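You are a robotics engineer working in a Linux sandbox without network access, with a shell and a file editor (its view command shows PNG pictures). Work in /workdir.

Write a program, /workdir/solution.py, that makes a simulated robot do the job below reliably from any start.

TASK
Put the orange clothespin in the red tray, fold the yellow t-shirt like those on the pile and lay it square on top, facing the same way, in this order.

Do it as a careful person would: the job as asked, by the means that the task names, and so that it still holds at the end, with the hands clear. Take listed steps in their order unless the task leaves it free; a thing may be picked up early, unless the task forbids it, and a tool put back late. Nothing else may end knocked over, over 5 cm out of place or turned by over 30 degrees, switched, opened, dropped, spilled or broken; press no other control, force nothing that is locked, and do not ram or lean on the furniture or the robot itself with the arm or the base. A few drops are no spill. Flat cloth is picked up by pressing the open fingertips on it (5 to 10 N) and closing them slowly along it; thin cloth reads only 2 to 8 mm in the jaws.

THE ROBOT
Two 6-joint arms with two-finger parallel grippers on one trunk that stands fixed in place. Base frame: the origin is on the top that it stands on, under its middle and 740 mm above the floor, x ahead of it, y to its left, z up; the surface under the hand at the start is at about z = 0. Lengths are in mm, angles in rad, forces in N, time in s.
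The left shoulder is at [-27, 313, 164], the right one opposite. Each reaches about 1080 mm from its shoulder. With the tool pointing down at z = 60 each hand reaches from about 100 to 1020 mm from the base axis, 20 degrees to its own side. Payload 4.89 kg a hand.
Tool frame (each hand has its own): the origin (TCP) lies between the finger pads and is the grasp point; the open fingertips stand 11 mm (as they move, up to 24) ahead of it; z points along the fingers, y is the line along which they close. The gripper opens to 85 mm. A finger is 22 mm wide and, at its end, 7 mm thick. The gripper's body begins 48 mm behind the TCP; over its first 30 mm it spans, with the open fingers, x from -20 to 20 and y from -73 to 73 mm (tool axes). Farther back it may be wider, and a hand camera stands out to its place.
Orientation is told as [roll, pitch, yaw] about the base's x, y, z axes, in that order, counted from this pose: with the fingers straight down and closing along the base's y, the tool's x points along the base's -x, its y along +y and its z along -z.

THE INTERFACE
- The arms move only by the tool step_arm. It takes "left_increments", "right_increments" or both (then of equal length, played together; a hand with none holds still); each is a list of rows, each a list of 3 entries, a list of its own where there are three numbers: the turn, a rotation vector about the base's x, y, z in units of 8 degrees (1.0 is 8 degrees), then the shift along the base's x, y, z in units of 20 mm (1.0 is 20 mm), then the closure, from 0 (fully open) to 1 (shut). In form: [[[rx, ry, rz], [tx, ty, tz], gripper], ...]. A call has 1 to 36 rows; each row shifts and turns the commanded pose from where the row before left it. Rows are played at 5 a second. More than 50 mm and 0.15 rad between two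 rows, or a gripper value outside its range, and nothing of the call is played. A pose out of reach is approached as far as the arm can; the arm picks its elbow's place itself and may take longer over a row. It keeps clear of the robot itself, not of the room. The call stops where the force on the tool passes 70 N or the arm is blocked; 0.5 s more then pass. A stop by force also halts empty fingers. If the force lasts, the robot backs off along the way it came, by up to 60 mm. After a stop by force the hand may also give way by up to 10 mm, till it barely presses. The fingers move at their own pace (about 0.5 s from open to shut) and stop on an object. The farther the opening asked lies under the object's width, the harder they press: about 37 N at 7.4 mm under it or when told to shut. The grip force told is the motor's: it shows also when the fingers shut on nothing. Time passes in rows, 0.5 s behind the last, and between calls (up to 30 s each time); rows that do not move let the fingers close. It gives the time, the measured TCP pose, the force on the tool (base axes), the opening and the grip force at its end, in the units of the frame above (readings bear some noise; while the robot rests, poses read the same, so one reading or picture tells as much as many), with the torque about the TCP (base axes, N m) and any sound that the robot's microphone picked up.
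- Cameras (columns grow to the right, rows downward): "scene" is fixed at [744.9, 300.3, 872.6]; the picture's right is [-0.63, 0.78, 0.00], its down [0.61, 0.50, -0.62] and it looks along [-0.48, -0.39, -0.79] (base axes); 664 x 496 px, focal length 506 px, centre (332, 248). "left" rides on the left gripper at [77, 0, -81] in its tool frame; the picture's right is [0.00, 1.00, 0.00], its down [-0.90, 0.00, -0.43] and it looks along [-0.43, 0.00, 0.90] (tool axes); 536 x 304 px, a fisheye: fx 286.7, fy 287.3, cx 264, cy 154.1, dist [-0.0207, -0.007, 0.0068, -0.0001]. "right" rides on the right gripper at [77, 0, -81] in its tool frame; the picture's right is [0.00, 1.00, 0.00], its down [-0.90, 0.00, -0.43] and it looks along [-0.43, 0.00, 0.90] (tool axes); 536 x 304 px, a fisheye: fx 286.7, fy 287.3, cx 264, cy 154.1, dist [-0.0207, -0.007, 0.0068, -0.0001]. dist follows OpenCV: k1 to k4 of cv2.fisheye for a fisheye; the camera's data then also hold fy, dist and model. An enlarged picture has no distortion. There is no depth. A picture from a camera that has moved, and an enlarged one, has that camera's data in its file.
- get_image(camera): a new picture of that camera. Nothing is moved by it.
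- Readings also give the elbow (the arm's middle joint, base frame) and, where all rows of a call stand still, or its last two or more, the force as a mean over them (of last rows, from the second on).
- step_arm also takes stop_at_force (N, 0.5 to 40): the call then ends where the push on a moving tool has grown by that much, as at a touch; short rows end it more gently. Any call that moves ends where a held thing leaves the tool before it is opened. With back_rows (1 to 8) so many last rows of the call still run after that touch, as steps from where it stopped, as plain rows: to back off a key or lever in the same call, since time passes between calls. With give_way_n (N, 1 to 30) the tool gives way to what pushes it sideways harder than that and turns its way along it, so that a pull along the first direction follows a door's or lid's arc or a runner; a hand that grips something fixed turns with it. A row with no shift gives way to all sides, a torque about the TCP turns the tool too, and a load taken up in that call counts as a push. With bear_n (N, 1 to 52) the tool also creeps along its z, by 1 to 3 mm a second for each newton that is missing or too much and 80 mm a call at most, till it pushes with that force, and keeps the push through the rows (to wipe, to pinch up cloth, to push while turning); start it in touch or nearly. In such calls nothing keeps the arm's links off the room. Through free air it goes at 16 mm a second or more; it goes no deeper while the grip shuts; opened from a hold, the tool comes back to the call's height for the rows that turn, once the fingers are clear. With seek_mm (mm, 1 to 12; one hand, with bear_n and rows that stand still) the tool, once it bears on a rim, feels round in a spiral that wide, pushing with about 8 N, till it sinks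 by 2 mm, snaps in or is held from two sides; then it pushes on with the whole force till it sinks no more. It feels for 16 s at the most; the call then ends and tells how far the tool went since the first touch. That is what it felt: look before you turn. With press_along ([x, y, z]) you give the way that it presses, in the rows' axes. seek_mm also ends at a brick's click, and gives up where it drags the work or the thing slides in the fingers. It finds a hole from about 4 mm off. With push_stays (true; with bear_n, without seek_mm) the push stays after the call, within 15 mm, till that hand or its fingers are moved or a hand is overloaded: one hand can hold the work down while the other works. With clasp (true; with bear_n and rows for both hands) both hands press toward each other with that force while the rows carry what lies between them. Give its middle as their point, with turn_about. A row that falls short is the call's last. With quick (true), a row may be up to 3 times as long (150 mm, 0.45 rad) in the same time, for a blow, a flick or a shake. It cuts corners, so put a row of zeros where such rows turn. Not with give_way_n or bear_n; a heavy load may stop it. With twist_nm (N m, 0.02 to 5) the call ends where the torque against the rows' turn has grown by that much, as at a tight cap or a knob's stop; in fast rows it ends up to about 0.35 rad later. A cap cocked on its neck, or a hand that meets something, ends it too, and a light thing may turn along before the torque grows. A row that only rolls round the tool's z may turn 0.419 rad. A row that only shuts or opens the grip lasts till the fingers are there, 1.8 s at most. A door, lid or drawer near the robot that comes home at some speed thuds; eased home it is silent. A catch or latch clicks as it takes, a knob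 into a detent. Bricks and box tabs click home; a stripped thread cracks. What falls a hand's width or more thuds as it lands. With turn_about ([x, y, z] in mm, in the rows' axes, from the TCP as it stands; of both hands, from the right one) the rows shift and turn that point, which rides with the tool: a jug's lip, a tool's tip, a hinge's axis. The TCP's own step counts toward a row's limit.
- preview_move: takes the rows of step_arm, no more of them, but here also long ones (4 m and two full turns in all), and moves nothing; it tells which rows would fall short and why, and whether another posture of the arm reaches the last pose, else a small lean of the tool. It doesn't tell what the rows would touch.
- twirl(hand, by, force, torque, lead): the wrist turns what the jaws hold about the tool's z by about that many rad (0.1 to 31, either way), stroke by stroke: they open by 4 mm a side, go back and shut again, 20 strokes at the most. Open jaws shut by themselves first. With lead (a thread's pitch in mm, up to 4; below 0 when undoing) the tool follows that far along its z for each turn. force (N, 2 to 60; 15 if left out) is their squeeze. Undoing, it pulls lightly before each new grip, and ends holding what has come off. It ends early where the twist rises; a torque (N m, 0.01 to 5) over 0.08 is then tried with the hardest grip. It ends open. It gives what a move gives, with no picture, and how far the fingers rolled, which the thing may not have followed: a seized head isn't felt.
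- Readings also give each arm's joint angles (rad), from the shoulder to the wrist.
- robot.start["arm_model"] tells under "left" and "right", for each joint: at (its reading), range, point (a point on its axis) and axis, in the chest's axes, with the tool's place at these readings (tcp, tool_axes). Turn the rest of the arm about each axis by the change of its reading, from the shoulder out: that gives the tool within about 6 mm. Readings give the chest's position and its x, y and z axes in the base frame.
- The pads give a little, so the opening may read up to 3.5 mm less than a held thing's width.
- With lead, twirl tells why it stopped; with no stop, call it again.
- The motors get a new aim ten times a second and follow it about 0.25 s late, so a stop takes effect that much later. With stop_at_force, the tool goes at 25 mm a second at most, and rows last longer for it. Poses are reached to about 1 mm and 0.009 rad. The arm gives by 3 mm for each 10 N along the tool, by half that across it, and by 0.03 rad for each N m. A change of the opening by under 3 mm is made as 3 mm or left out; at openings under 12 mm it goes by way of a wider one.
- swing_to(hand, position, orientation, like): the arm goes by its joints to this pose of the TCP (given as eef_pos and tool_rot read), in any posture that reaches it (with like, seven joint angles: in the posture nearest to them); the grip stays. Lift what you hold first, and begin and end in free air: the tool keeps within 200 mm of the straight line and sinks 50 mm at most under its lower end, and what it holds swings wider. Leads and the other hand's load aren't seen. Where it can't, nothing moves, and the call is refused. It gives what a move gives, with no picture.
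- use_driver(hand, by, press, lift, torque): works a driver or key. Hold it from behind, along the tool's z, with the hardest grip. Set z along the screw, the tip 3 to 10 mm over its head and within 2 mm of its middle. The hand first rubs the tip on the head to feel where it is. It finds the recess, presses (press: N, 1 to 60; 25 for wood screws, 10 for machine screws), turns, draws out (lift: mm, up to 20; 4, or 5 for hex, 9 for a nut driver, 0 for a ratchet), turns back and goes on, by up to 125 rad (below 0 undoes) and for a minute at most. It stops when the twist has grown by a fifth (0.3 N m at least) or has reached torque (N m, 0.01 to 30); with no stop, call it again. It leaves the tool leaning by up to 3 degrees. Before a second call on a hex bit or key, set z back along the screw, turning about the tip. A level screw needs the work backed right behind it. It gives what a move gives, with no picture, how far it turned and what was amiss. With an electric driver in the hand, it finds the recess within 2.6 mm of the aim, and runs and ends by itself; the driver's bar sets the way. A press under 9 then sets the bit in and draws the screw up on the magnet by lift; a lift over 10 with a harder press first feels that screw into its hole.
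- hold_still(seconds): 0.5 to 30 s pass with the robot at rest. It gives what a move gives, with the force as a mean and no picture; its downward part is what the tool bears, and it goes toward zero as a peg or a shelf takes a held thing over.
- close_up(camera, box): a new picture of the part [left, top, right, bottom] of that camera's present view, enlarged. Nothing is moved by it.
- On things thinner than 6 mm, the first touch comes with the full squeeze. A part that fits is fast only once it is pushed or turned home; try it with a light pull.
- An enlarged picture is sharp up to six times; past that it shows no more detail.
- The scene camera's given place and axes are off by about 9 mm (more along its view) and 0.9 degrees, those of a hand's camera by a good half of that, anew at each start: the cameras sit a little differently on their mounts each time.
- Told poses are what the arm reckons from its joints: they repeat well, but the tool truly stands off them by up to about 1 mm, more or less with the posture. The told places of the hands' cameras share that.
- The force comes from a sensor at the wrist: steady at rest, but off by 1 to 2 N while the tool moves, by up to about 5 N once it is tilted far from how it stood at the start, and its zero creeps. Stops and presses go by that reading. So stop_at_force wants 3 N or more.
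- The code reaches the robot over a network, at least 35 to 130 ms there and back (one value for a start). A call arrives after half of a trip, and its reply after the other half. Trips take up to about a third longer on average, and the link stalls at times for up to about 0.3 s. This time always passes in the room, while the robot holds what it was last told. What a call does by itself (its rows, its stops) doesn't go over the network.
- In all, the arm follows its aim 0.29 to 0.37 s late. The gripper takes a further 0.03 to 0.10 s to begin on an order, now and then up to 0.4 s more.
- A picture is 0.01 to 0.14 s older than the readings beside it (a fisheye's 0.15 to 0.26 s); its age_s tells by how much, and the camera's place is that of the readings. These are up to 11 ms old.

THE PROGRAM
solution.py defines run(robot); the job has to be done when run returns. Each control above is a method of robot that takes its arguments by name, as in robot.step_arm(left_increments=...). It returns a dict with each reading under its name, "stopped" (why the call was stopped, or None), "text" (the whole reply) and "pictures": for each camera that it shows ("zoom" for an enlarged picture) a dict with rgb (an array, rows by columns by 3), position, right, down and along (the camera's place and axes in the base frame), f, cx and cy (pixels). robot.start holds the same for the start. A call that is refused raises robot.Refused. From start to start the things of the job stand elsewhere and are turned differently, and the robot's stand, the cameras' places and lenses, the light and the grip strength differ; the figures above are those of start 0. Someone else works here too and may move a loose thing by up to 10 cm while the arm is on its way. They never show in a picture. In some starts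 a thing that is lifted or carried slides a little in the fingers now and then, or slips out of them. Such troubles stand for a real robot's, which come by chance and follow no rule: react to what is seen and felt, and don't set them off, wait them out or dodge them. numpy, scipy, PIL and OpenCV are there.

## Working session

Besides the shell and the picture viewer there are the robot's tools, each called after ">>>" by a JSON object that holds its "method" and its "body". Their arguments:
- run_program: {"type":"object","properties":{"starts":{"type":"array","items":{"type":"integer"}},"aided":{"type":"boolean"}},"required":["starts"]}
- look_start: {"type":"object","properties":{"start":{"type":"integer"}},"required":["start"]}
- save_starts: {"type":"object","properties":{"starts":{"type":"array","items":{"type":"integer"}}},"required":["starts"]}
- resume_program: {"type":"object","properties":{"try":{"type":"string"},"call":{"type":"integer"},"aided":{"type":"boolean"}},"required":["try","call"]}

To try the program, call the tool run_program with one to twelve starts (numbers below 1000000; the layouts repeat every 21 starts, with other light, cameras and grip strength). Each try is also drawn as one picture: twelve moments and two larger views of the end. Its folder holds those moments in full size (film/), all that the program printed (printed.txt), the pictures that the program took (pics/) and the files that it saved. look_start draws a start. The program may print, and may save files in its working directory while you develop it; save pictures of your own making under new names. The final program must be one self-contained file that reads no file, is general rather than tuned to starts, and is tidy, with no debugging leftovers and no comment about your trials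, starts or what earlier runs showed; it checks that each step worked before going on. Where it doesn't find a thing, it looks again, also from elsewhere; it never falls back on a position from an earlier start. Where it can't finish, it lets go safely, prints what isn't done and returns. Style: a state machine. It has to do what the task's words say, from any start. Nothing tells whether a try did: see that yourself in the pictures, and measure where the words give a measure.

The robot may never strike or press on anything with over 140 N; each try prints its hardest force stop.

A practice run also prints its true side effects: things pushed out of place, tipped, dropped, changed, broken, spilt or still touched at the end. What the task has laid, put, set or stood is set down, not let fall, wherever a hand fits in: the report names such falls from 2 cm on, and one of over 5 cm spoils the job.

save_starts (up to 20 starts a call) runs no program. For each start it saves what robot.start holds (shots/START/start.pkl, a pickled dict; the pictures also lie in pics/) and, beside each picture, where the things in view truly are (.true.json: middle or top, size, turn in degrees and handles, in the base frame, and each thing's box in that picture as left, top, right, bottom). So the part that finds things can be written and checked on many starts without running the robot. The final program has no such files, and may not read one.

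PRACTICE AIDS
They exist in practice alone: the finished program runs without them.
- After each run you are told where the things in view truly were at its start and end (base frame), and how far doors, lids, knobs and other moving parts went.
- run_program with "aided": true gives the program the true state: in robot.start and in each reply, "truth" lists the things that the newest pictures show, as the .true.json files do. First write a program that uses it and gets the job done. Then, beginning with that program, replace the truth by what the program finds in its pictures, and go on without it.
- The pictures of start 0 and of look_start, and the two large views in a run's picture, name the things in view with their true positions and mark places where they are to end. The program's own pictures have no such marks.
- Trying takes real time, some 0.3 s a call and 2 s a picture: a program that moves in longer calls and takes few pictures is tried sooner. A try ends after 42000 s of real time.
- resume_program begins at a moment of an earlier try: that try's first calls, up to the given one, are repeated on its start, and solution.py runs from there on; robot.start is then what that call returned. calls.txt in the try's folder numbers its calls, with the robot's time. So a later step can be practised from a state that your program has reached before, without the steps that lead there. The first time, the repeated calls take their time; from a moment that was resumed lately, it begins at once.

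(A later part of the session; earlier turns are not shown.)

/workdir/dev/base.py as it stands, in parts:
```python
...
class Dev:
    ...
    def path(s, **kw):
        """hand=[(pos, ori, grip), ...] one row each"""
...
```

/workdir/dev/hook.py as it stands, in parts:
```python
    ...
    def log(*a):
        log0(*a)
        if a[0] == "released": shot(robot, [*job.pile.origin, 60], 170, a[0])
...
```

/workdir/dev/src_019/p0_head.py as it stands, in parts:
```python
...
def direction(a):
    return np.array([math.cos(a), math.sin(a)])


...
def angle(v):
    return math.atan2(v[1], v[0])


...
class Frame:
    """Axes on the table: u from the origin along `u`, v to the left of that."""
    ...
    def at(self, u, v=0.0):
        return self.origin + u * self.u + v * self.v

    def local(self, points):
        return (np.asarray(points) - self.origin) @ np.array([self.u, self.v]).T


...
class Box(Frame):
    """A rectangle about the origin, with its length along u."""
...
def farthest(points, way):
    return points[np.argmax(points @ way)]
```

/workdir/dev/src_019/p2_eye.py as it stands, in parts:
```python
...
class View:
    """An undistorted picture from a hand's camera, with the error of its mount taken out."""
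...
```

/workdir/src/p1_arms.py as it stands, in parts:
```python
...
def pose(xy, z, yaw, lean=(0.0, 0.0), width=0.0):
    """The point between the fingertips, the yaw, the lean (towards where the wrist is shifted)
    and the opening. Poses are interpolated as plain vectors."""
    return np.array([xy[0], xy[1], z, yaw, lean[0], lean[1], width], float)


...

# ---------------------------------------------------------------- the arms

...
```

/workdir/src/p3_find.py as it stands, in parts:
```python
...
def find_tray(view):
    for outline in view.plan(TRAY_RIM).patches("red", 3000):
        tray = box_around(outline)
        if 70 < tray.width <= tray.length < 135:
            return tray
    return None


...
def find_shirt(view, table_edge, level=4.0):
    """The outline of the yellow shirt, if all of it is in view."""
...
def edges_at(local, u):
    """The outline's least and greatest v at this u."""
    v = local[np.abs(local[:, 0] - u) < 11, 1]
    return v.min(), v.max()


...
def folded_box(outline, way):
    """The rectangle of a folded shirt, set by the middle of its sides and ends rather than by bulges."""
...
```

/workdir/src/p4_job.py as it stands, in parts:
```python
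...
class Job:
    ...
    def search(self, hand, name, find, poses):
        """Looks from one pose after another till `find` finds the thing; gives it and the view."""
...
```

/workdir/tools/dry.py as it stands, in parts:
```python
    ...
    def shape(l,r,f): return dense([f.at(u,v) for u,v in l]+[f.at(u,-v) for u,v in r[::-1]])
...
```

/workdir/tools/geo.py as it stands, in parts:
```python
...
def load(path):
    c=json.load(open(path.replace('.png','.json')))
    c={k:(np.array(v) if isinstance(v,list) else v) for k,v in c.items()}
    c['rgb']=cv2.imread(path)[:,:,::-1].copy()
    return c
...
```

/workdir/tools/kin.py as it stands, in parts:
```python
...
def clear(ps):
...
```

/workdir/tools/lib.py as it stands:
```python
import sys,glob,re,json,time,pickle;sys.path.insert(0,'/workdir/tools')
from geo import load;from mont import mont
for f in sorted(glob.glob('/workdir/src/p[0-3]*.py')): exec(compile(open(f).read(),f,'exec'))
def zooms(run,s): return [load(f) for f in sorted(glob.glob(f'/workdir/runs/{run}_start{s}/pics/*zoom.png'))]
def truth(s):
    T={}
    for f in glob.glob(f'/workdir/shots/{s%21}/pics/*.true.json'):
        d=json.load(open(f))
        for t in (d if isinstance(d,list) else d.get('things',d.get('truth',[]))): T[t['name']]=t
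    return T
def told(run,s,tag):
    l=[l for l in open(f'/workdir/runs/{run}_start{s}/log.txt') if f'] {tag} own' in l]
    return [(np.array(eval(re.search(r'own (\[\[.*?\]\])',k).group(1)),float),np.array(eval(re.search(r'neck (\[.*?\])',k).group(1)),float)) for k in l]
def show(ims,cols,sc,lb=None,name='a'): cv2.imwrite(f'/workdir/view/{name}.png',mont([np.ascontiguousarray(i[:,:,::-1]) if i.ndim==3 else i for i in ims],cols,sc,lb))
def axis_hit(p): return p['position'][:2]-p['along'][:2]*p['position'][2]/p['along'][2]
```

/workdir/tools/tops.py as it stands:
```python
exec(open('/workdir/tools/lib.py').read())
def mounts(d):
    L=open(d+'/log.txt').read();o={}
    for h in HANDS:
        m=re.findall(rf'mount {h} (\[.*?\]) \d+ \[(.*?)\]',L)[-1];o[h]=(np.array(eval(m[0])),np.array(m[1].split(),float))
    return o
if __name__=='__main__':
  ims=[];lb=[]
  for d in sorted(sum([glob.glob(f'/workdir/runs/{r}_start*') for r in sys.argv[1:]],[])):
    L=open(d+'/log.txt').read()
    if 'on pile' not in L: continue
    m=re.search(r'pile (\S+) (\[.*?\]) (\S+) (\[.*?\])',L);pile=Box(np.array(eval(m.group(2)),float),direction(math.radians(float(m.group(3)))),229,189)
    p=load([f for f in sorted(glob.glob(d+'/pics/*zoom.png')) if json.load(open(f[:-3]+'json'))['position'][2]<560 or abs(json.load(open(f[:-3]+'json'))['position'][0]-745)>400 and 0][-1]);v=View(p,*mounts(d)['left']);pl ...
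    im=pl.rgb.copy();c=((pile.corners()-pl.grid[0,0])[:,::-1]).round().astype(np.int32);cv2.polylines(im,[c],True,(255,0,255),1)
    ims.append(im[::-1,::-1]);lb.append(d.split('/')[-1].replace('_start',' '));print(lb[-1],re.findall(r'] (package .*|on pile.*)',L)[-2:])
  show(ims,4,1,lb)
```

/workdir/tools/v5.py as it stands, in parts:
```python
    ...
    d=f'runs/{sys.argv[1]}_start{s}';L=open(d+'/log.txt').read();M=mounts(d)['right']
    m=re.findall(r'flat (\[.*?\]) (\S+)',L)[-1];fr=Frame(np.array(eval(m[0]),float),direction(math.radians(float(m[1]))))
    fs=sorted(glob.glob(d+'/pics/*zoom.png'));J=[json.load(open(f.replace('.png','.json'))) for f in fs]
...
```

View /workdir/view/a.png

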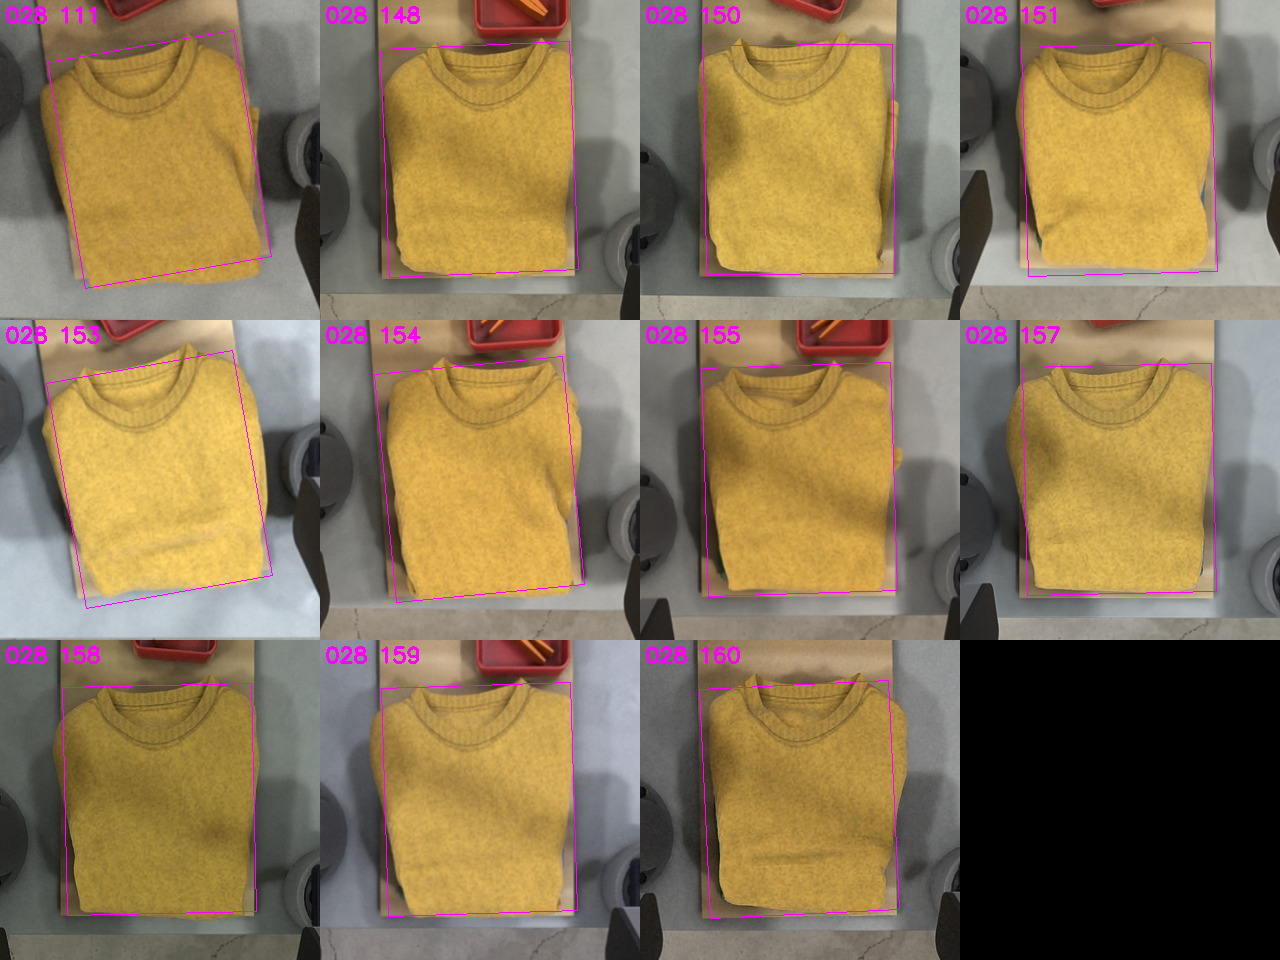

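```bash
cd /workdir && grep -vE "TRUTH|mount" runs/028_start160/log.txt | cut -c1-260 | sed -n '1,12p'; echo; grep -A6 '\] leans' runs/028_start162/log.txt | cut -c1-520 | grep -v TRUTH; grep -h '\] leans' runs/028_start*/log.txt | cut -d' ' -f3- | sort | uniq -c; grep -h '\] cuffs' runs/028_start*/log.txt | sed 's/.*choice//' | tr '\n' ' '; rm -f view/a.png; python3 - <<'EOF'
exec(open('/workdir/tools/lib.py').read())
ims=[];lb=[]
fs=sorted(glob.glob('runs/028_start160/pics/*zoom.png'))
for f in fs[13:19]+fs[-4:-2]:
    j=json.load(open(f[:-3]+'json'))
    im=load(f)['rgb'];h,w=im.shape[:2];ims.append(cv2.resize(im,(380,380*h//w)));lb.append(f[-12:-9])
show(ims,4,1,lb)
EOF
```

```text
[64] edge 788.4658304371857 pile 41.0 [96, 200] 2.9 [218, 180]
[76] pin [258, 258] 83 [80, 17] lean [ 1.43 -0.03 -0.25] [11.0, 11.0, 11.0]
[85] gripped 14.9 [258, 258, 15] [1, -1] [0, 0, 0]
[93] over tray [370, 240, 63] ([372, 241], [84, 17]) ([369, 234], [96, 92]) [370, 240] 14.9
[100] set down [370, 240, 21] 21 [0, 0, 1] 14.9
[129] cuffs [[403, -352], [475, -534]] choice 0
[144] drift [('left', [403, -352], array([1., 3.]), 0.93)]
[250] hold [('left', 2.6, 38.2, [1, 0, 5])]
[351] drift [('right', [475, -534], array([-2.,  1.]), 0.98)]
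[716] hold [('right', 4.0, 7.3, [-3, 0, 6])]
[828] firmed ['right']
[828] hold [('right', 3.3, 36.7, [-4, -2, 6])]

[2764] leans [array([-0.55, -0.3 ]), array([0.25, 0.  ])]
[2928] hold [('left', 7.7, 19.6, [0, 0, 0]), ('right', 6.8, 16.0, [0, 1, 0])]
[3134] LAG 11.6 out of reach {'left': ([1.0, -0.0, 1.0], [-24, 288, 73]), 'right': ([10.0, -0.0, 7.0], [-21, 164, 73])} 0]]
[3134] SETBACK carry a move was cut short (out of reach)
[3316] LAG 55.8 stopped in row 5 (left hand): the force on the tool changed by as much as was asked; the commanded pose now lies on the row's line, as far along as the tool got {'left': ([-0.0, -0.0, 56.0], [-23, 288, 10])} 0]]
stopped in row 5 (left hand): the force on the tool changed by as much as was asked; the commanded pose now lies on the row's line, as far along as the tool got
[3423] LAG 56.3 stopped in row 6 (right hand): the force on the tool changed by as much as was asked; the commanded pose now lies on the row's line, as far along as the tool got {'right': ([0.0, -0.0, 56.0], [-12, 163, 10])} 0]]
      2 [array([-0.45, -0.3 ]), array([ 0.25, -0.  ])]
      2 [array([-0.45, -0.3 ]), array([ 0.45, -0.  ])]
      2 [array([-0.45, -0.3 ]), array([ 0.62, -0.  ])]
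      5 [array([-0.45, -0.3 ]), array([0.25, 0.  ])]
      1 [array([-0.55, -0.3 ]), array([0.25, 0.  ])]
 11  0  0  2  11  0  1  0  0  0  0  0 
```

View /workdir/view/a.png

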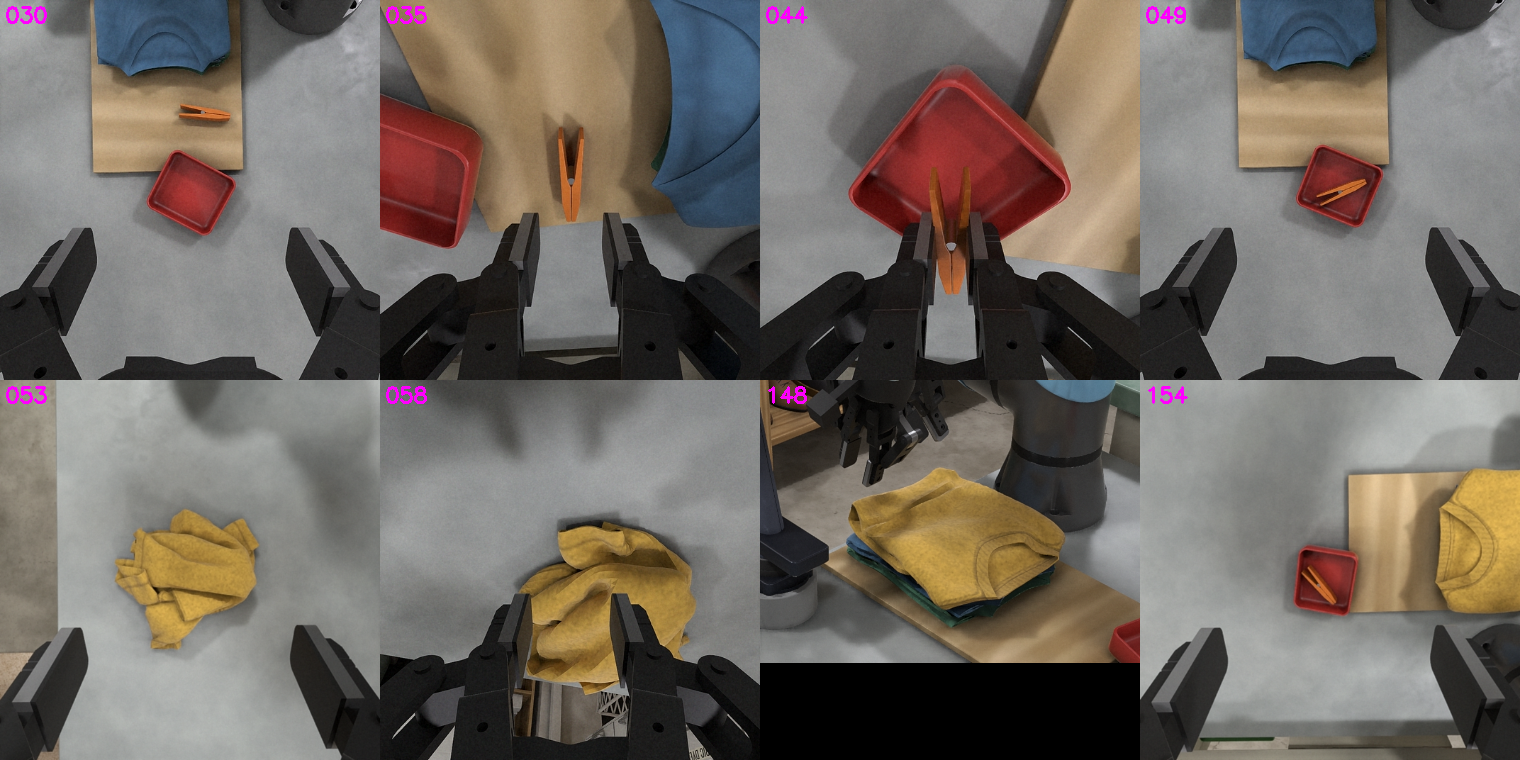

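```bash
cd /workdir && python3 - <<'EOF'
exec(open('/workdir/tools/lib.py').read())
from tops import mounts
d='runs/028_start160';M=mounts(d)
for f in sorted(glob.glob(d+'/pics/*zoom.png'))[12:]:
    p=load(f)
    if p['position'][2]>700: continue
    t=find_tray(View(p,np.zeros(6),M['left'][1]))
    if t: print(f[-12:-9],np.round(p['position']),t.origin.round(),round(math.degrees(angle(t.u))%90))
EOF
grep -E "\] (place|flat|side|strip|package|leans|placed)" runs/028_start160/log.txt | cut -c1-100; ls runs/028_start160/film; sed -n '128,150p' runs/028_start160/calls.txt | tr '\n' ';'
```

```text
030 [362. 242. 421.] [365. 242.] 62
044 [394. 142. 147.] [370. 227.] 63
049 [370. 235. 421.] [364. 244.] 68
154 [369. 104. 450.] [377. 250.] 81
[1498] place [330, -280] 52 hem [[400, 29], [385, -287]]
[1942] flat [353, -292] 56 428
[1947] side 1 [432, 79] 155 ['left', 'right']
[2265] side 1 [439, 0] -7 []
[2265] side -1 [413, 77] 148 ['left', 'right']
[2506] side 1 [441, -6] -8 []
[2506] side -1 [430, -6] 4 []
[2510] strip [223, -2] [441, 160]
[2732] package [225, 166]
[3006] leans [array([-0.45, -0.3 ]), array([ 0.25, -0.  ])]
[3377] placed [6.9, 6.3]
00_0s.png
01_16s.png
02_33s.png
03_52s.png
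04_71s.png
05_89s.png
06_108s.png
07_125s.png
08_150s.png
09_176s.png
10_198s.png
11_229s.png
128 225.1 s step_arm;129 227.6 s step_arm;130 227.7 s close_up;131 228.8 s step_arm;132 228.9 s close_up;
```

View /workdir/runs/028_start160/film.png

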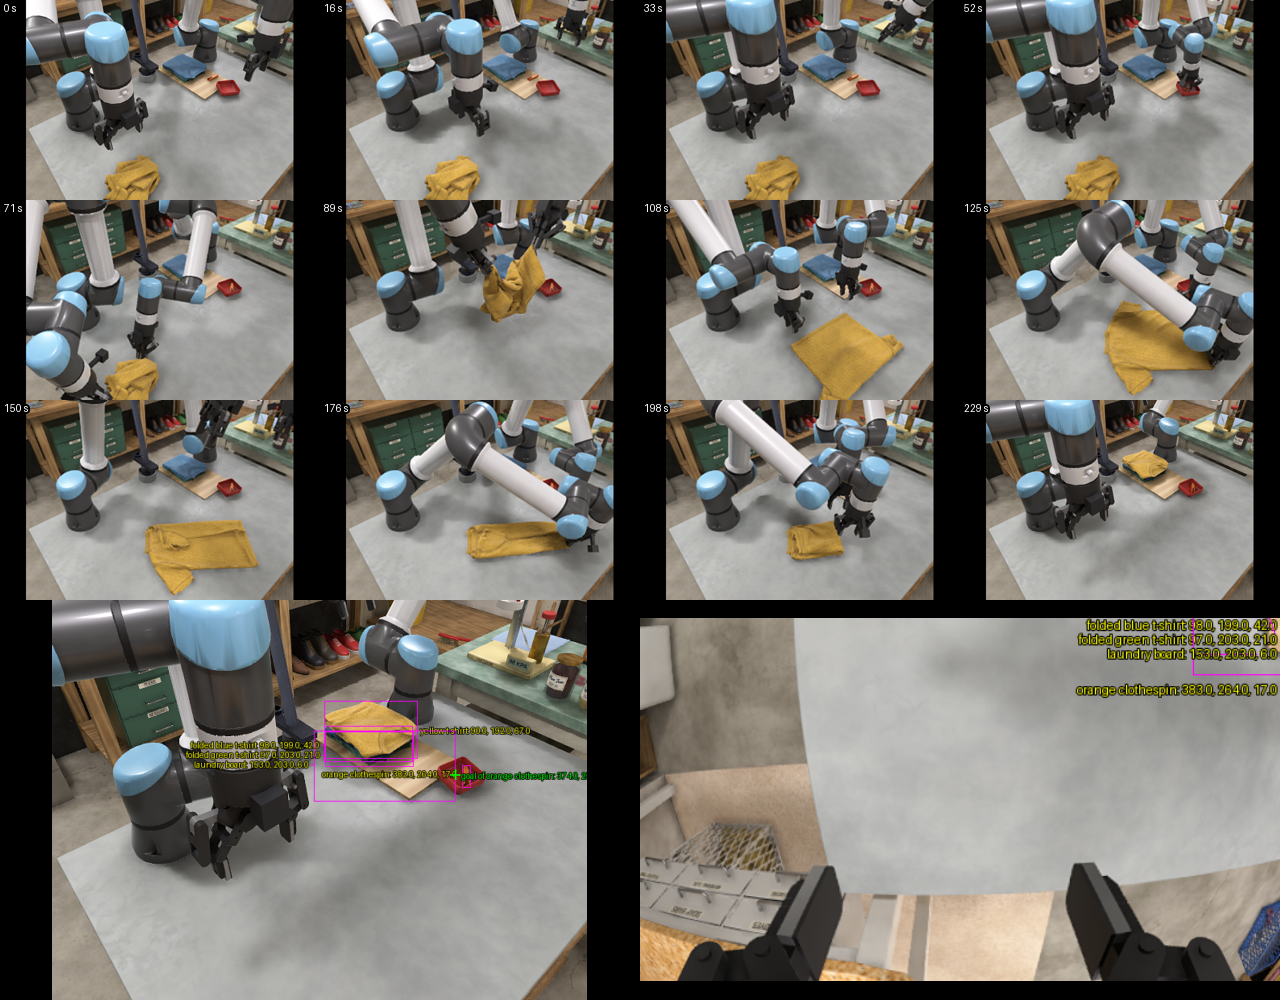

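```bash
cd /workdir && rm -f view/a.png; python3 - <<'EOF'
exec(open('/workdir/tools/lib.py').read())
from PIL import Image
ims=[];lb=[]
for f in sorted(glob.glob('runs/028_start160/film/*.png')):
    im=np.array(Image.open(f).convert('RGB'));h,w=im.shape[:2];x,y=int(w*.762),int(h*.44)
    ims.append(cv2.resize(im[y-45:y+45,x-55:x+55],None,fx=2.3,fy=2.3,interpolation=cv2.INTER_CUBIC));lb.append(f.split('_')[-1][:-4])
show(ims,6,1,lb)
EOF
```

```text
(no output)
```

View /workdir/view/a.png

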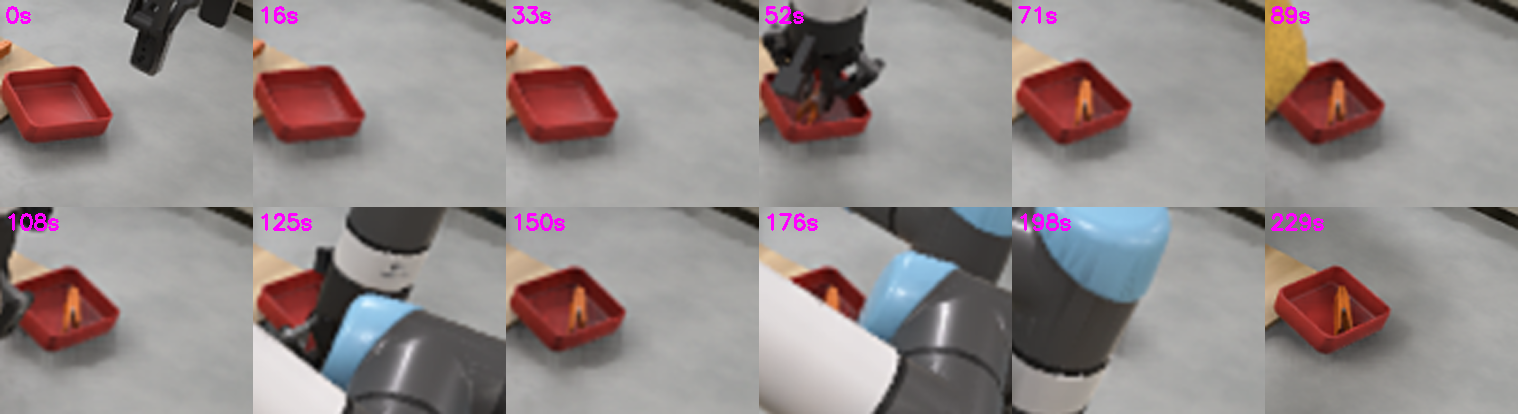

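```bash
cd /workdir && python3 - <<'EOF'
exec(open('/workdir/tools/lib.py').read())
from tops import mounts
for s in range(21):
    for f in glob.glob(f'shots/{s}/pics/*scene*.true.json')+glob.glob(f'shots/{s}/*scene*.true.json'):
        J=json.load(open(f));J=J if isinstance(J,list) else J.get('things',[])
        t=[x for x in J if x['name']=='red tray' and 'middle' in x]
        if t and t[0]['middle'][2]<25.5: print('layout',s,t[0]['middle'],t[0].get('size'))
for d in sorted(glob.glob('runs/01[5679]_start*')+glob.glob('runs/02[268]_start*')):
    n=int(d.split('start')[1])%21
    if n not in (13,18): continue
    M=mounts(d);o=[]
    for f in sorted(glob.glob(d+'/pics/*zoom.png'))[12:]:
        p=load(f)
        if not 300<p['position'][2]<700: continue
        t=find_tray(View(p,np.zeros(6),M['left'][1]))
        if t: o.append((f[-12:-9],t.origin.round().astype(int).tolist(),round(math.degrees(angle(t.u))%90)))
    print(d,n,o,re.findall(r'set down.*',open(d+'/log.txt').read()))
EOF
```

```text
runs/015_start13 13 [('029', [372, 244], 62), ('048', [372, 250], 76)] ['set down [370, 239, 12] [-1, 0, 0]']
runs/016_start18 18 [('029', [369, 203], 70), ('048', [373, 207], 73)] ['set down [374, 203, 19] [0, 0, 2]']
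runs/017_start102 18 [('029', [371, 198], 71), ('047', [376, 202], 74)] ['set down [373, 201, 30] 30 [0, 0, 0] 14.4']
runs/017_start13 13 [('029', [373, 244], 63), ('047', [370, 247], 68)] ['set down [369, 240, 18] 18 [0, 0, 0] 14.4']
runs/019_start102 18 [('029', [371, 198], 71), ('046', [375, 201], 74), ('143', [383, 200], 79)] ['set down [373, 201, 30] 30 [0, 0, 0] 14.4']
runs/019_start118 13 [('029', [371, 239], 62), ('048', [369, 242], 68), ('146', [373, 252], 79)] ['set down [370, 240, 21] 21 [0, 0, 0] 14.8']
runs/028_start160 13 [('030', [365, 242], 62), ('049', [364, 244], 68), ('154', [377, 250], 81)] ['set down [370, 240, 21] 21 [0, 0, 1] 14.9']
```

```bash
cd /workdir && grep -E '\] (edge|package|drift)' runs/028_start162/log.txt | tail -3 | cut -c1-200;  grep edge runs/028_start162/log.txt; grep -n preview runs/028_start162/calls.txt | tail -4; sed -n '114,126p' runs/028_start162/calls.txt | tr '\n' ';'; python3 - <<'EOF'
import sys;sys.path.insert(0,'/workdir/tools')
import kin,numpy as np,math
exec(open('/workdir/src/p0_head.py').read());s=open('/workdir/src/p1_arms.py').read();exec(s[:s.index('# ---------------------------------------------------------------- the arms')] if 'the arms' in s else s)
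for name,c,deg,LL,RL in (('162',(54,226),1,(-.55,-.3),(.25,0)),('162b',(54,226),1,(-.45,-.3),(.25,0)),('162c',(54,226),1,(-.45,-.3),(.45,0)),('154',(54,199),6,(-.45,-.3),(.45,0)),('150',(104,203),1,(-.45,-.3),(.25,0)),('151',(4,203),1,(-.45,-.3),(.45,0))):
    P=Frame(np.array(c,float),direction(math.radians(deg)))
    for u,z in ((29,53),(0,34),(-30,62),(-20,24)):
        ps={h:pose(P.at(-76+u,sd*62),42+z,angle(P.u)-sd*math.pi/2,np.array(l)@[P.u,P.v]) for h,sd,l in(('left',1,LL),('right',-1,RL))}
        o,K=kin.clear(ps);print(name,u,{k:v for k,v in o.items() if k in('arms','rpole','lself','rself','IK')})
EOF
```

```text
[2119] drift [('left', [550, 119], array([-1.,  2.]), 0.97), ('right', [626, 46], array([-1.,  6.]), 0.97)]
[2514] package [226, 167]
[2519] drift [('left', [397, -39], array([-3., -1.]), 0.98), ('right', [484, -120], array([ 2., -2.]), 0.98)]
[52] edge 739.0725336787999 pile 39.0 [52, 228] 1.8 [215, 178]
40:40 44.9 s preview_move
50:50 61.0 s preview_move
123:123 191.8 s preview_move
124:124 191.9 s preview_move
114 178.7 s step_arm;115 181.7 s step_arm;116 183.2 s step_arm;117 183.3 s close_up;118 185.8 s step_arm;119 185.9 s close_up;120 186.0 s close_up;121 189.3 s step_arm;122 191.7 s step_arm;123 191.8 s preview_move;124 191.9 s preview_move;125 195.2 s step_arm;126 198.4 s step_arm;162 29 {'arms': (27, 'w1', 'w2'), 'lself': (39, 'cam', 'link'), 'rpole': (55, 'w2'), 'rself': (152, 'cam', 'fore')}
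162 0 {'arms': (9, 'w1', 'w2'), 'lself': (53, 'cam', 'link'), 'rpole': (32, 'w2'), 'rself': (154, 'cam', 'fore')}
162 -30 {'arms': (-6, 'w1', 'w2'), 'lself': (81, 'cam', 'link'), 'rpole': (14, 'w2'), 'rself': (156, 'cam', 'fore')}
162 -20 {'arms': (-1, 'w1', 'w2'), 'lself': (67, 'cam', 'link'), 'rpole': (17, 'w2'), 'rself': (156, 'cam', 'fore')}
162b 29 {'arms': (35, 'w3', 'w3'), 'lself': (31, 'cam', 'link'), 'rpole': (55, 'w2'), 'rself': (152, 'cam', 'fore')}
162b 0 {'arms': (17, 'w1', 'w2'), 'lself': (43, 'cam', 'link'), 'rpole': (32, 'w2'), 'rself': (154, 'cam', 'fore')}
162b -30 {'arms': (-2, 'w1', 'w3'), 'lself': (71, 'cam', 'link'), 'rpole': (14, 'w2'), 'rself': (156, 'cam', 'fore')}
162b -20 {'arms': (4, 'w1', 'w3'), 'lself': (55, 'cam', 'link'), 'rpole': (17, 'w2'), 'rself': (156, 'cam', 'fore')}
162c 29 {'arms': (48, 'w3', 'w3'), 'lself': (31, 'cam', 'link'), 'rpole': (85, 'cam'), 'rself': (166, 'cam', 'fore')}
162c 0 {'arms': (41, 'w1', 'w2'), 'lself': (43, 'cam', 'link'), 'rpole': (63, 'cam'), 'rself': (167, 'cam', 'fore')}
162c -30 {'arms': (26, 'w1', 'w2'), 'lself': (71, 'cam', 'link'), 'rpole': (48, 'cam'), 'rself': (169, 'cam', 'fore')}
162c -20 {'arms': (31, 'w1', 'w2'), 'lself': (55, 'cam', 'link'), 'rpole': (51, 'cam'), 'rself': (169, 'cam', 'fore')}
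154 29 {'arms': (48, 'w3', 'w3'), 'lself': (63, 'cam', 'link'), 'rpole': (80, 'cam'), 'rself': (161, 'cam', 'fore')}
154 0 {'arms': (35, 'w1', 'w2'), 'lself': (77, 'cam', 'link'), 'rpole': (52, 'cam'), 'rself': (163, 'cam', 'fore')}
154 -30 {'arms': (23, 'w1', 'w2'), 'lself': (104, 'cam', 'link'), 'rpole': (29, 'cam'), 'rself': (165, 'cam', 'fore')}
154 -20 {'arms': (26, 'w1', 'w2'), 'lself': (90, 'cam', 'link'), 'rpole': (34, 'cam'), 'rself': (164, 'cam', 'fore')}
150 29 {'arms': (35, 'w3', 'w3'), 'lself': (35, 'cam', 'link'), 'rpole': (86, 'w2'), 'rself': (149, 'cam', 'fore')}
150 0 {'arms': (35, 'w3', 'w3'), 'lself': (38, 'cam', 'link'), 'rpole': (61, 'w2'), 'rself': (150, 'cam', 'fore')}
150 -30 {'arms': (33, 'w1', 'w2'), 'lself': (59, 'cam', 'link'), 'rpole': (40, 'w2'), 'rself': (153, 'cam', 'fore')}
150 -20 {'arms': (35, 'w3', 'w3'), 'lself': (45, 'cam', 'link'), 'rpole': (44, 'w2'), 'rself': (152, 'cam', 'fore')}
151 29 {'arms': (34, 'w1', 'w2'), 'lself': (79, 'cam', 'link'), 'rpole': (34, 'cam'), 'rself': (168, 'cam', 'fore')}
151 0 {'arms': (22, 'w1', 'w2'), 'lself': (96, 'cam', 'link'), 'rpole': (18, 'cam'), 'rself': (170, 'cam', 'fore')}
151 -30 {'arms': (12, 'w1', 'w2'), 'lself': (125, 'cam', 'link'), 'rpole': (0, 'w2'), 'rself': (172, 'cam', 'fore')}
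151 -20 {'arms': (15, 'w1', 'w2'), 'lself': (111, 'cam', 'link'), 'rpole': (4, 'w2'), 'rself': (172, 'cam', 'fore')}
```

```bash
cd /workdir && cat > tools/skew.py <<'EOF'
exec(open('/workdir/tools/lib.py').read())
from tops import mounts
from numpy import array
R=[]
for d in sorted(sum([glob.glob(f'/workdir/runs/{r}_start*') for r in sys.argv[1:]],[])):
    L=open(d+'/log.txt').read()
    if 'on pile' not in L: continue
    M=mounts(d)
    m=re.findall(r'flat (\[.*?\]) (\S+)',L)[-1];u=direction(math.radians(float(m[1])))
    m=re.search(r'pile (\S+) (\[.*?\]) (\S+) (\[.*?\])',L);pile=Box(np.array(eval(m.group(2)),float),direction(math.radians(float(m.group(3)))),229,189)
    fs=sorted(glob.glob(d+'/pics/*zoom.png'));J=[json.load(open(f.replace('.png','.json'))) for f in fs]
    b=[f for f,j in zip(fs,J) if abs(j['position'][2]-420)<4 and j['position'][1]<0][-1]
    o=find_shirt(View(load(b),*M['right']),800,14);box=folded_box(o,u)
    collar=box.local(np.mean([farthest(o,s*.25*box.v-box.u) for s in(1,-1)],axis=0))
    dr=eval(re.findall(r'drift (.*)',L)[-1]);H=[box.local(np.array(x[1])+x[2]) for x in dr]
    e=[f for f,j in zip(fs,J) if j['position'][2]<560][-1]
    o2=find_shirt(View(load(e),*M['left']),800,62)
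    if o2 is None: continue
    c2=pile.local(np.mean([farthest(o2,s*.25*pile.v+pile.u) for s in(1,-1)],axis=0));l2=pile.local(o2)
    ln=eval(re.findall(r'leans (.*)',L)[-1])
    r=[collar[1],H[0][0]-H[1][0],(H[0][1]+H[1][1])/2,ln[1][0],c2[1],np.mean(edges_at(l2,55)),np.mean(edges_at(l2,-85)),np.ptp(l2[:,1]),np.ptp(edges_at(l2,-85)),l2[:,0].min(),l2[:,0].max()]
    R.append(r);print(d[-12:].replace('_start',' '),np.round(r,1).tolist())
R=np.array(R);print('collar_v du hands_v rlean | end: collar shoulder_mid fold_mid wmax wfold umin umax');print(R.mean(0).round(1),R.std(0).round(1))
for k in (4,5):
    A=np.column_stack([R[:,[0,1,3]],np.ones(len(R))]);x=np.linalg.lstsq(A,R[:,k],rcond=None)[0];print(k,x.round(2),(R[:,k]-A@x).std().round(1))
EOF
python3 tools/skew.py 022 026 028
```

```text
022 100 [3.6, -5.4, -0.0, 0.2, 8.9, 1.6, 1.0, 213.9, 186.0, -116.3, 120.0]
022 101 [11.1, -1.2, -2.5, 0.2, 20.1, 11.6, -4.5, 223.8, 196.5, -109.5, 127.1]
022 103 [8.7, 2.5, -2.6, 0.2, 8.2, 4.4, -0.1, 226.3, 189.9, -115.5, 123.8]
022 104 [7.3, -0.4, -2.0, 0.2, 2.3, 1.8, 1.7, 214.3, 190.3, -126.4, 115.6]
022 106 [3.5, 6.5, -5.3, 0.2, -12.3, 1.0, -2.9, 215.5, 189.4, -119.5, 117.1]
022 107 [2.5, -3.7, -2.6, 0.2, -3.9, -1.2, -0.9, 211.3, 193.7, -117.6, 124.0]
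022 109 [8.4, -2.3, 0.8, 0.4, 3.0, -3.9, -0.1, 212.8, 183.8, -121.3, 121.2]
022 110 [-1.3, -2.7, -4.5, 0.2, 2.7, 4.6, -0.8, 231.8, 195.1, -115.3, 125.6]
022 122 [10.2, 1.8, -2.8, 0.2, 18.6, 6.1, -0.2, 205.0, 186.0, -111.8, 124.6]
026 105 [4.9, 3.8, -1.0, 0.4, 7.7, -1.7, 0.1, 184.8, 139.3, -111.2, 117.1]
026 119 [16.0, 3.7, 0.9, 0.2, 12.0, -6.0, 1.7, 188.3, 146.9, -114.8, 110.7]
026 126 [9.5, -4.3, 0.5, 0.2, 20.0, 4.2, -2.5, 199.6, 165.2, -107.2, 120.8]
026 128 [8.0, -1.6, 0.4, 0.2, 22.7, 8.7, -0.6, 180.4, 147.4, -107.7, 121.8]
026 130 [9.7, 5.4, 0.4, 0.6, 18.8, 4.0, 1.9, 192.2, 155.0, -111.6, 129.6]
026 131 [12.4, 5.0, -0.5, 0.2, 15.3, 4.1, 1.3, 177.6, 152.0, -110.3, 130.7]
026 140 [11.2, 0.5, -1.0, 0.2, 13.5, 6.8, 5.3, 202.3, 172.6, -115.0, 118.4]
026 143 [13.8, -8.4, 0.8, 0.4, 18.2, -4.0, -3.5, 193.3, 152.5, -115.9, 109.8]
026 145 [11.0, 11.7, 0.5, 0.2, -8.8, -6.7, -1.9, 189.0, 162.3, -117.6, 122.7]
026 146 [14.5, 3.9, 0.5, 0.4, 2.9, -6.3, 4.3, 195.9, 153.4, -108.8, 125.1]
028 111 [-1.6, -4.6, -0.7, 0.6, 4.4, 6.2, 5.0, 214.0, 181.3, -130.5, 118.1]
028 148 [-4.9, 1.9, -0.6, 0.2, -14.3, -1.0, 2.0, 190.4, 172.1, -118.6, 118.8]
028 150 [-3.5, -7.9, 1.7, 0.2, 7.2, 0.4, 3.8, 198.0, 176.0, -116.3, 126.8]
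028 151 [10.7, -0.3, -0.3, 0.4, 15.0, 5.1, -1.8, 193.6, 169.0, -110.7, 120.2]
028 153 [2.8, 1.5, 0.6, 0.6, 0.4, -0.8, -0.8, 215.1, 177.4, -115.9, 129.2]
028 154 [-6.7, 12.2, -2.9, 0.4, -26.2, -7.3, 0.8, 195.6, 168.3, -121.3, 124.6]
028 155 [6.6, -5.5, 0.9, 0.2, 12.5, 1.9, -1.0, 198.7, 164.9, -114.3, 117.3]
028 157 [-9.7, 0.6, 3.4, 0.2, 5.4, 8.3, 5.9, 205.6, 173.1, -114.4, 119.7]
028 158 [-2.9, 1.9, 0.8, 0.2, -0.8, 2.7, 1.2, 204.1, 176.0, -120.4, 122.7]
028 159 [-0.4, -0.6, -1.2, 0.2, 5.6, 6.6, 2.8, 200.9, 167.9, -117.0, 120.2]
028 160 [7.4, -3.6, -0.1, 0.2, -13.4, -10.8, 2.0, 198.1, 167.9, -117.3, 127.2]
collar_v du hands_v rlean | end: collar shoulder_mid fold_mid wmax wfold umin umax
[   5.4    0.3   -0.6    0.3    5.5    1.3    0.6  202.4  171.7 -115.7
  121.7] [ 6.6  4.9  1.8  0.1 11.6  5.3  2.6 13.2 15.5  5.1  5. ]
4 [ 0.96 -1.05  2.96 -0.29] 8.4
5 [-0.09 -0.24 -5.82  3.79] 5.1
```

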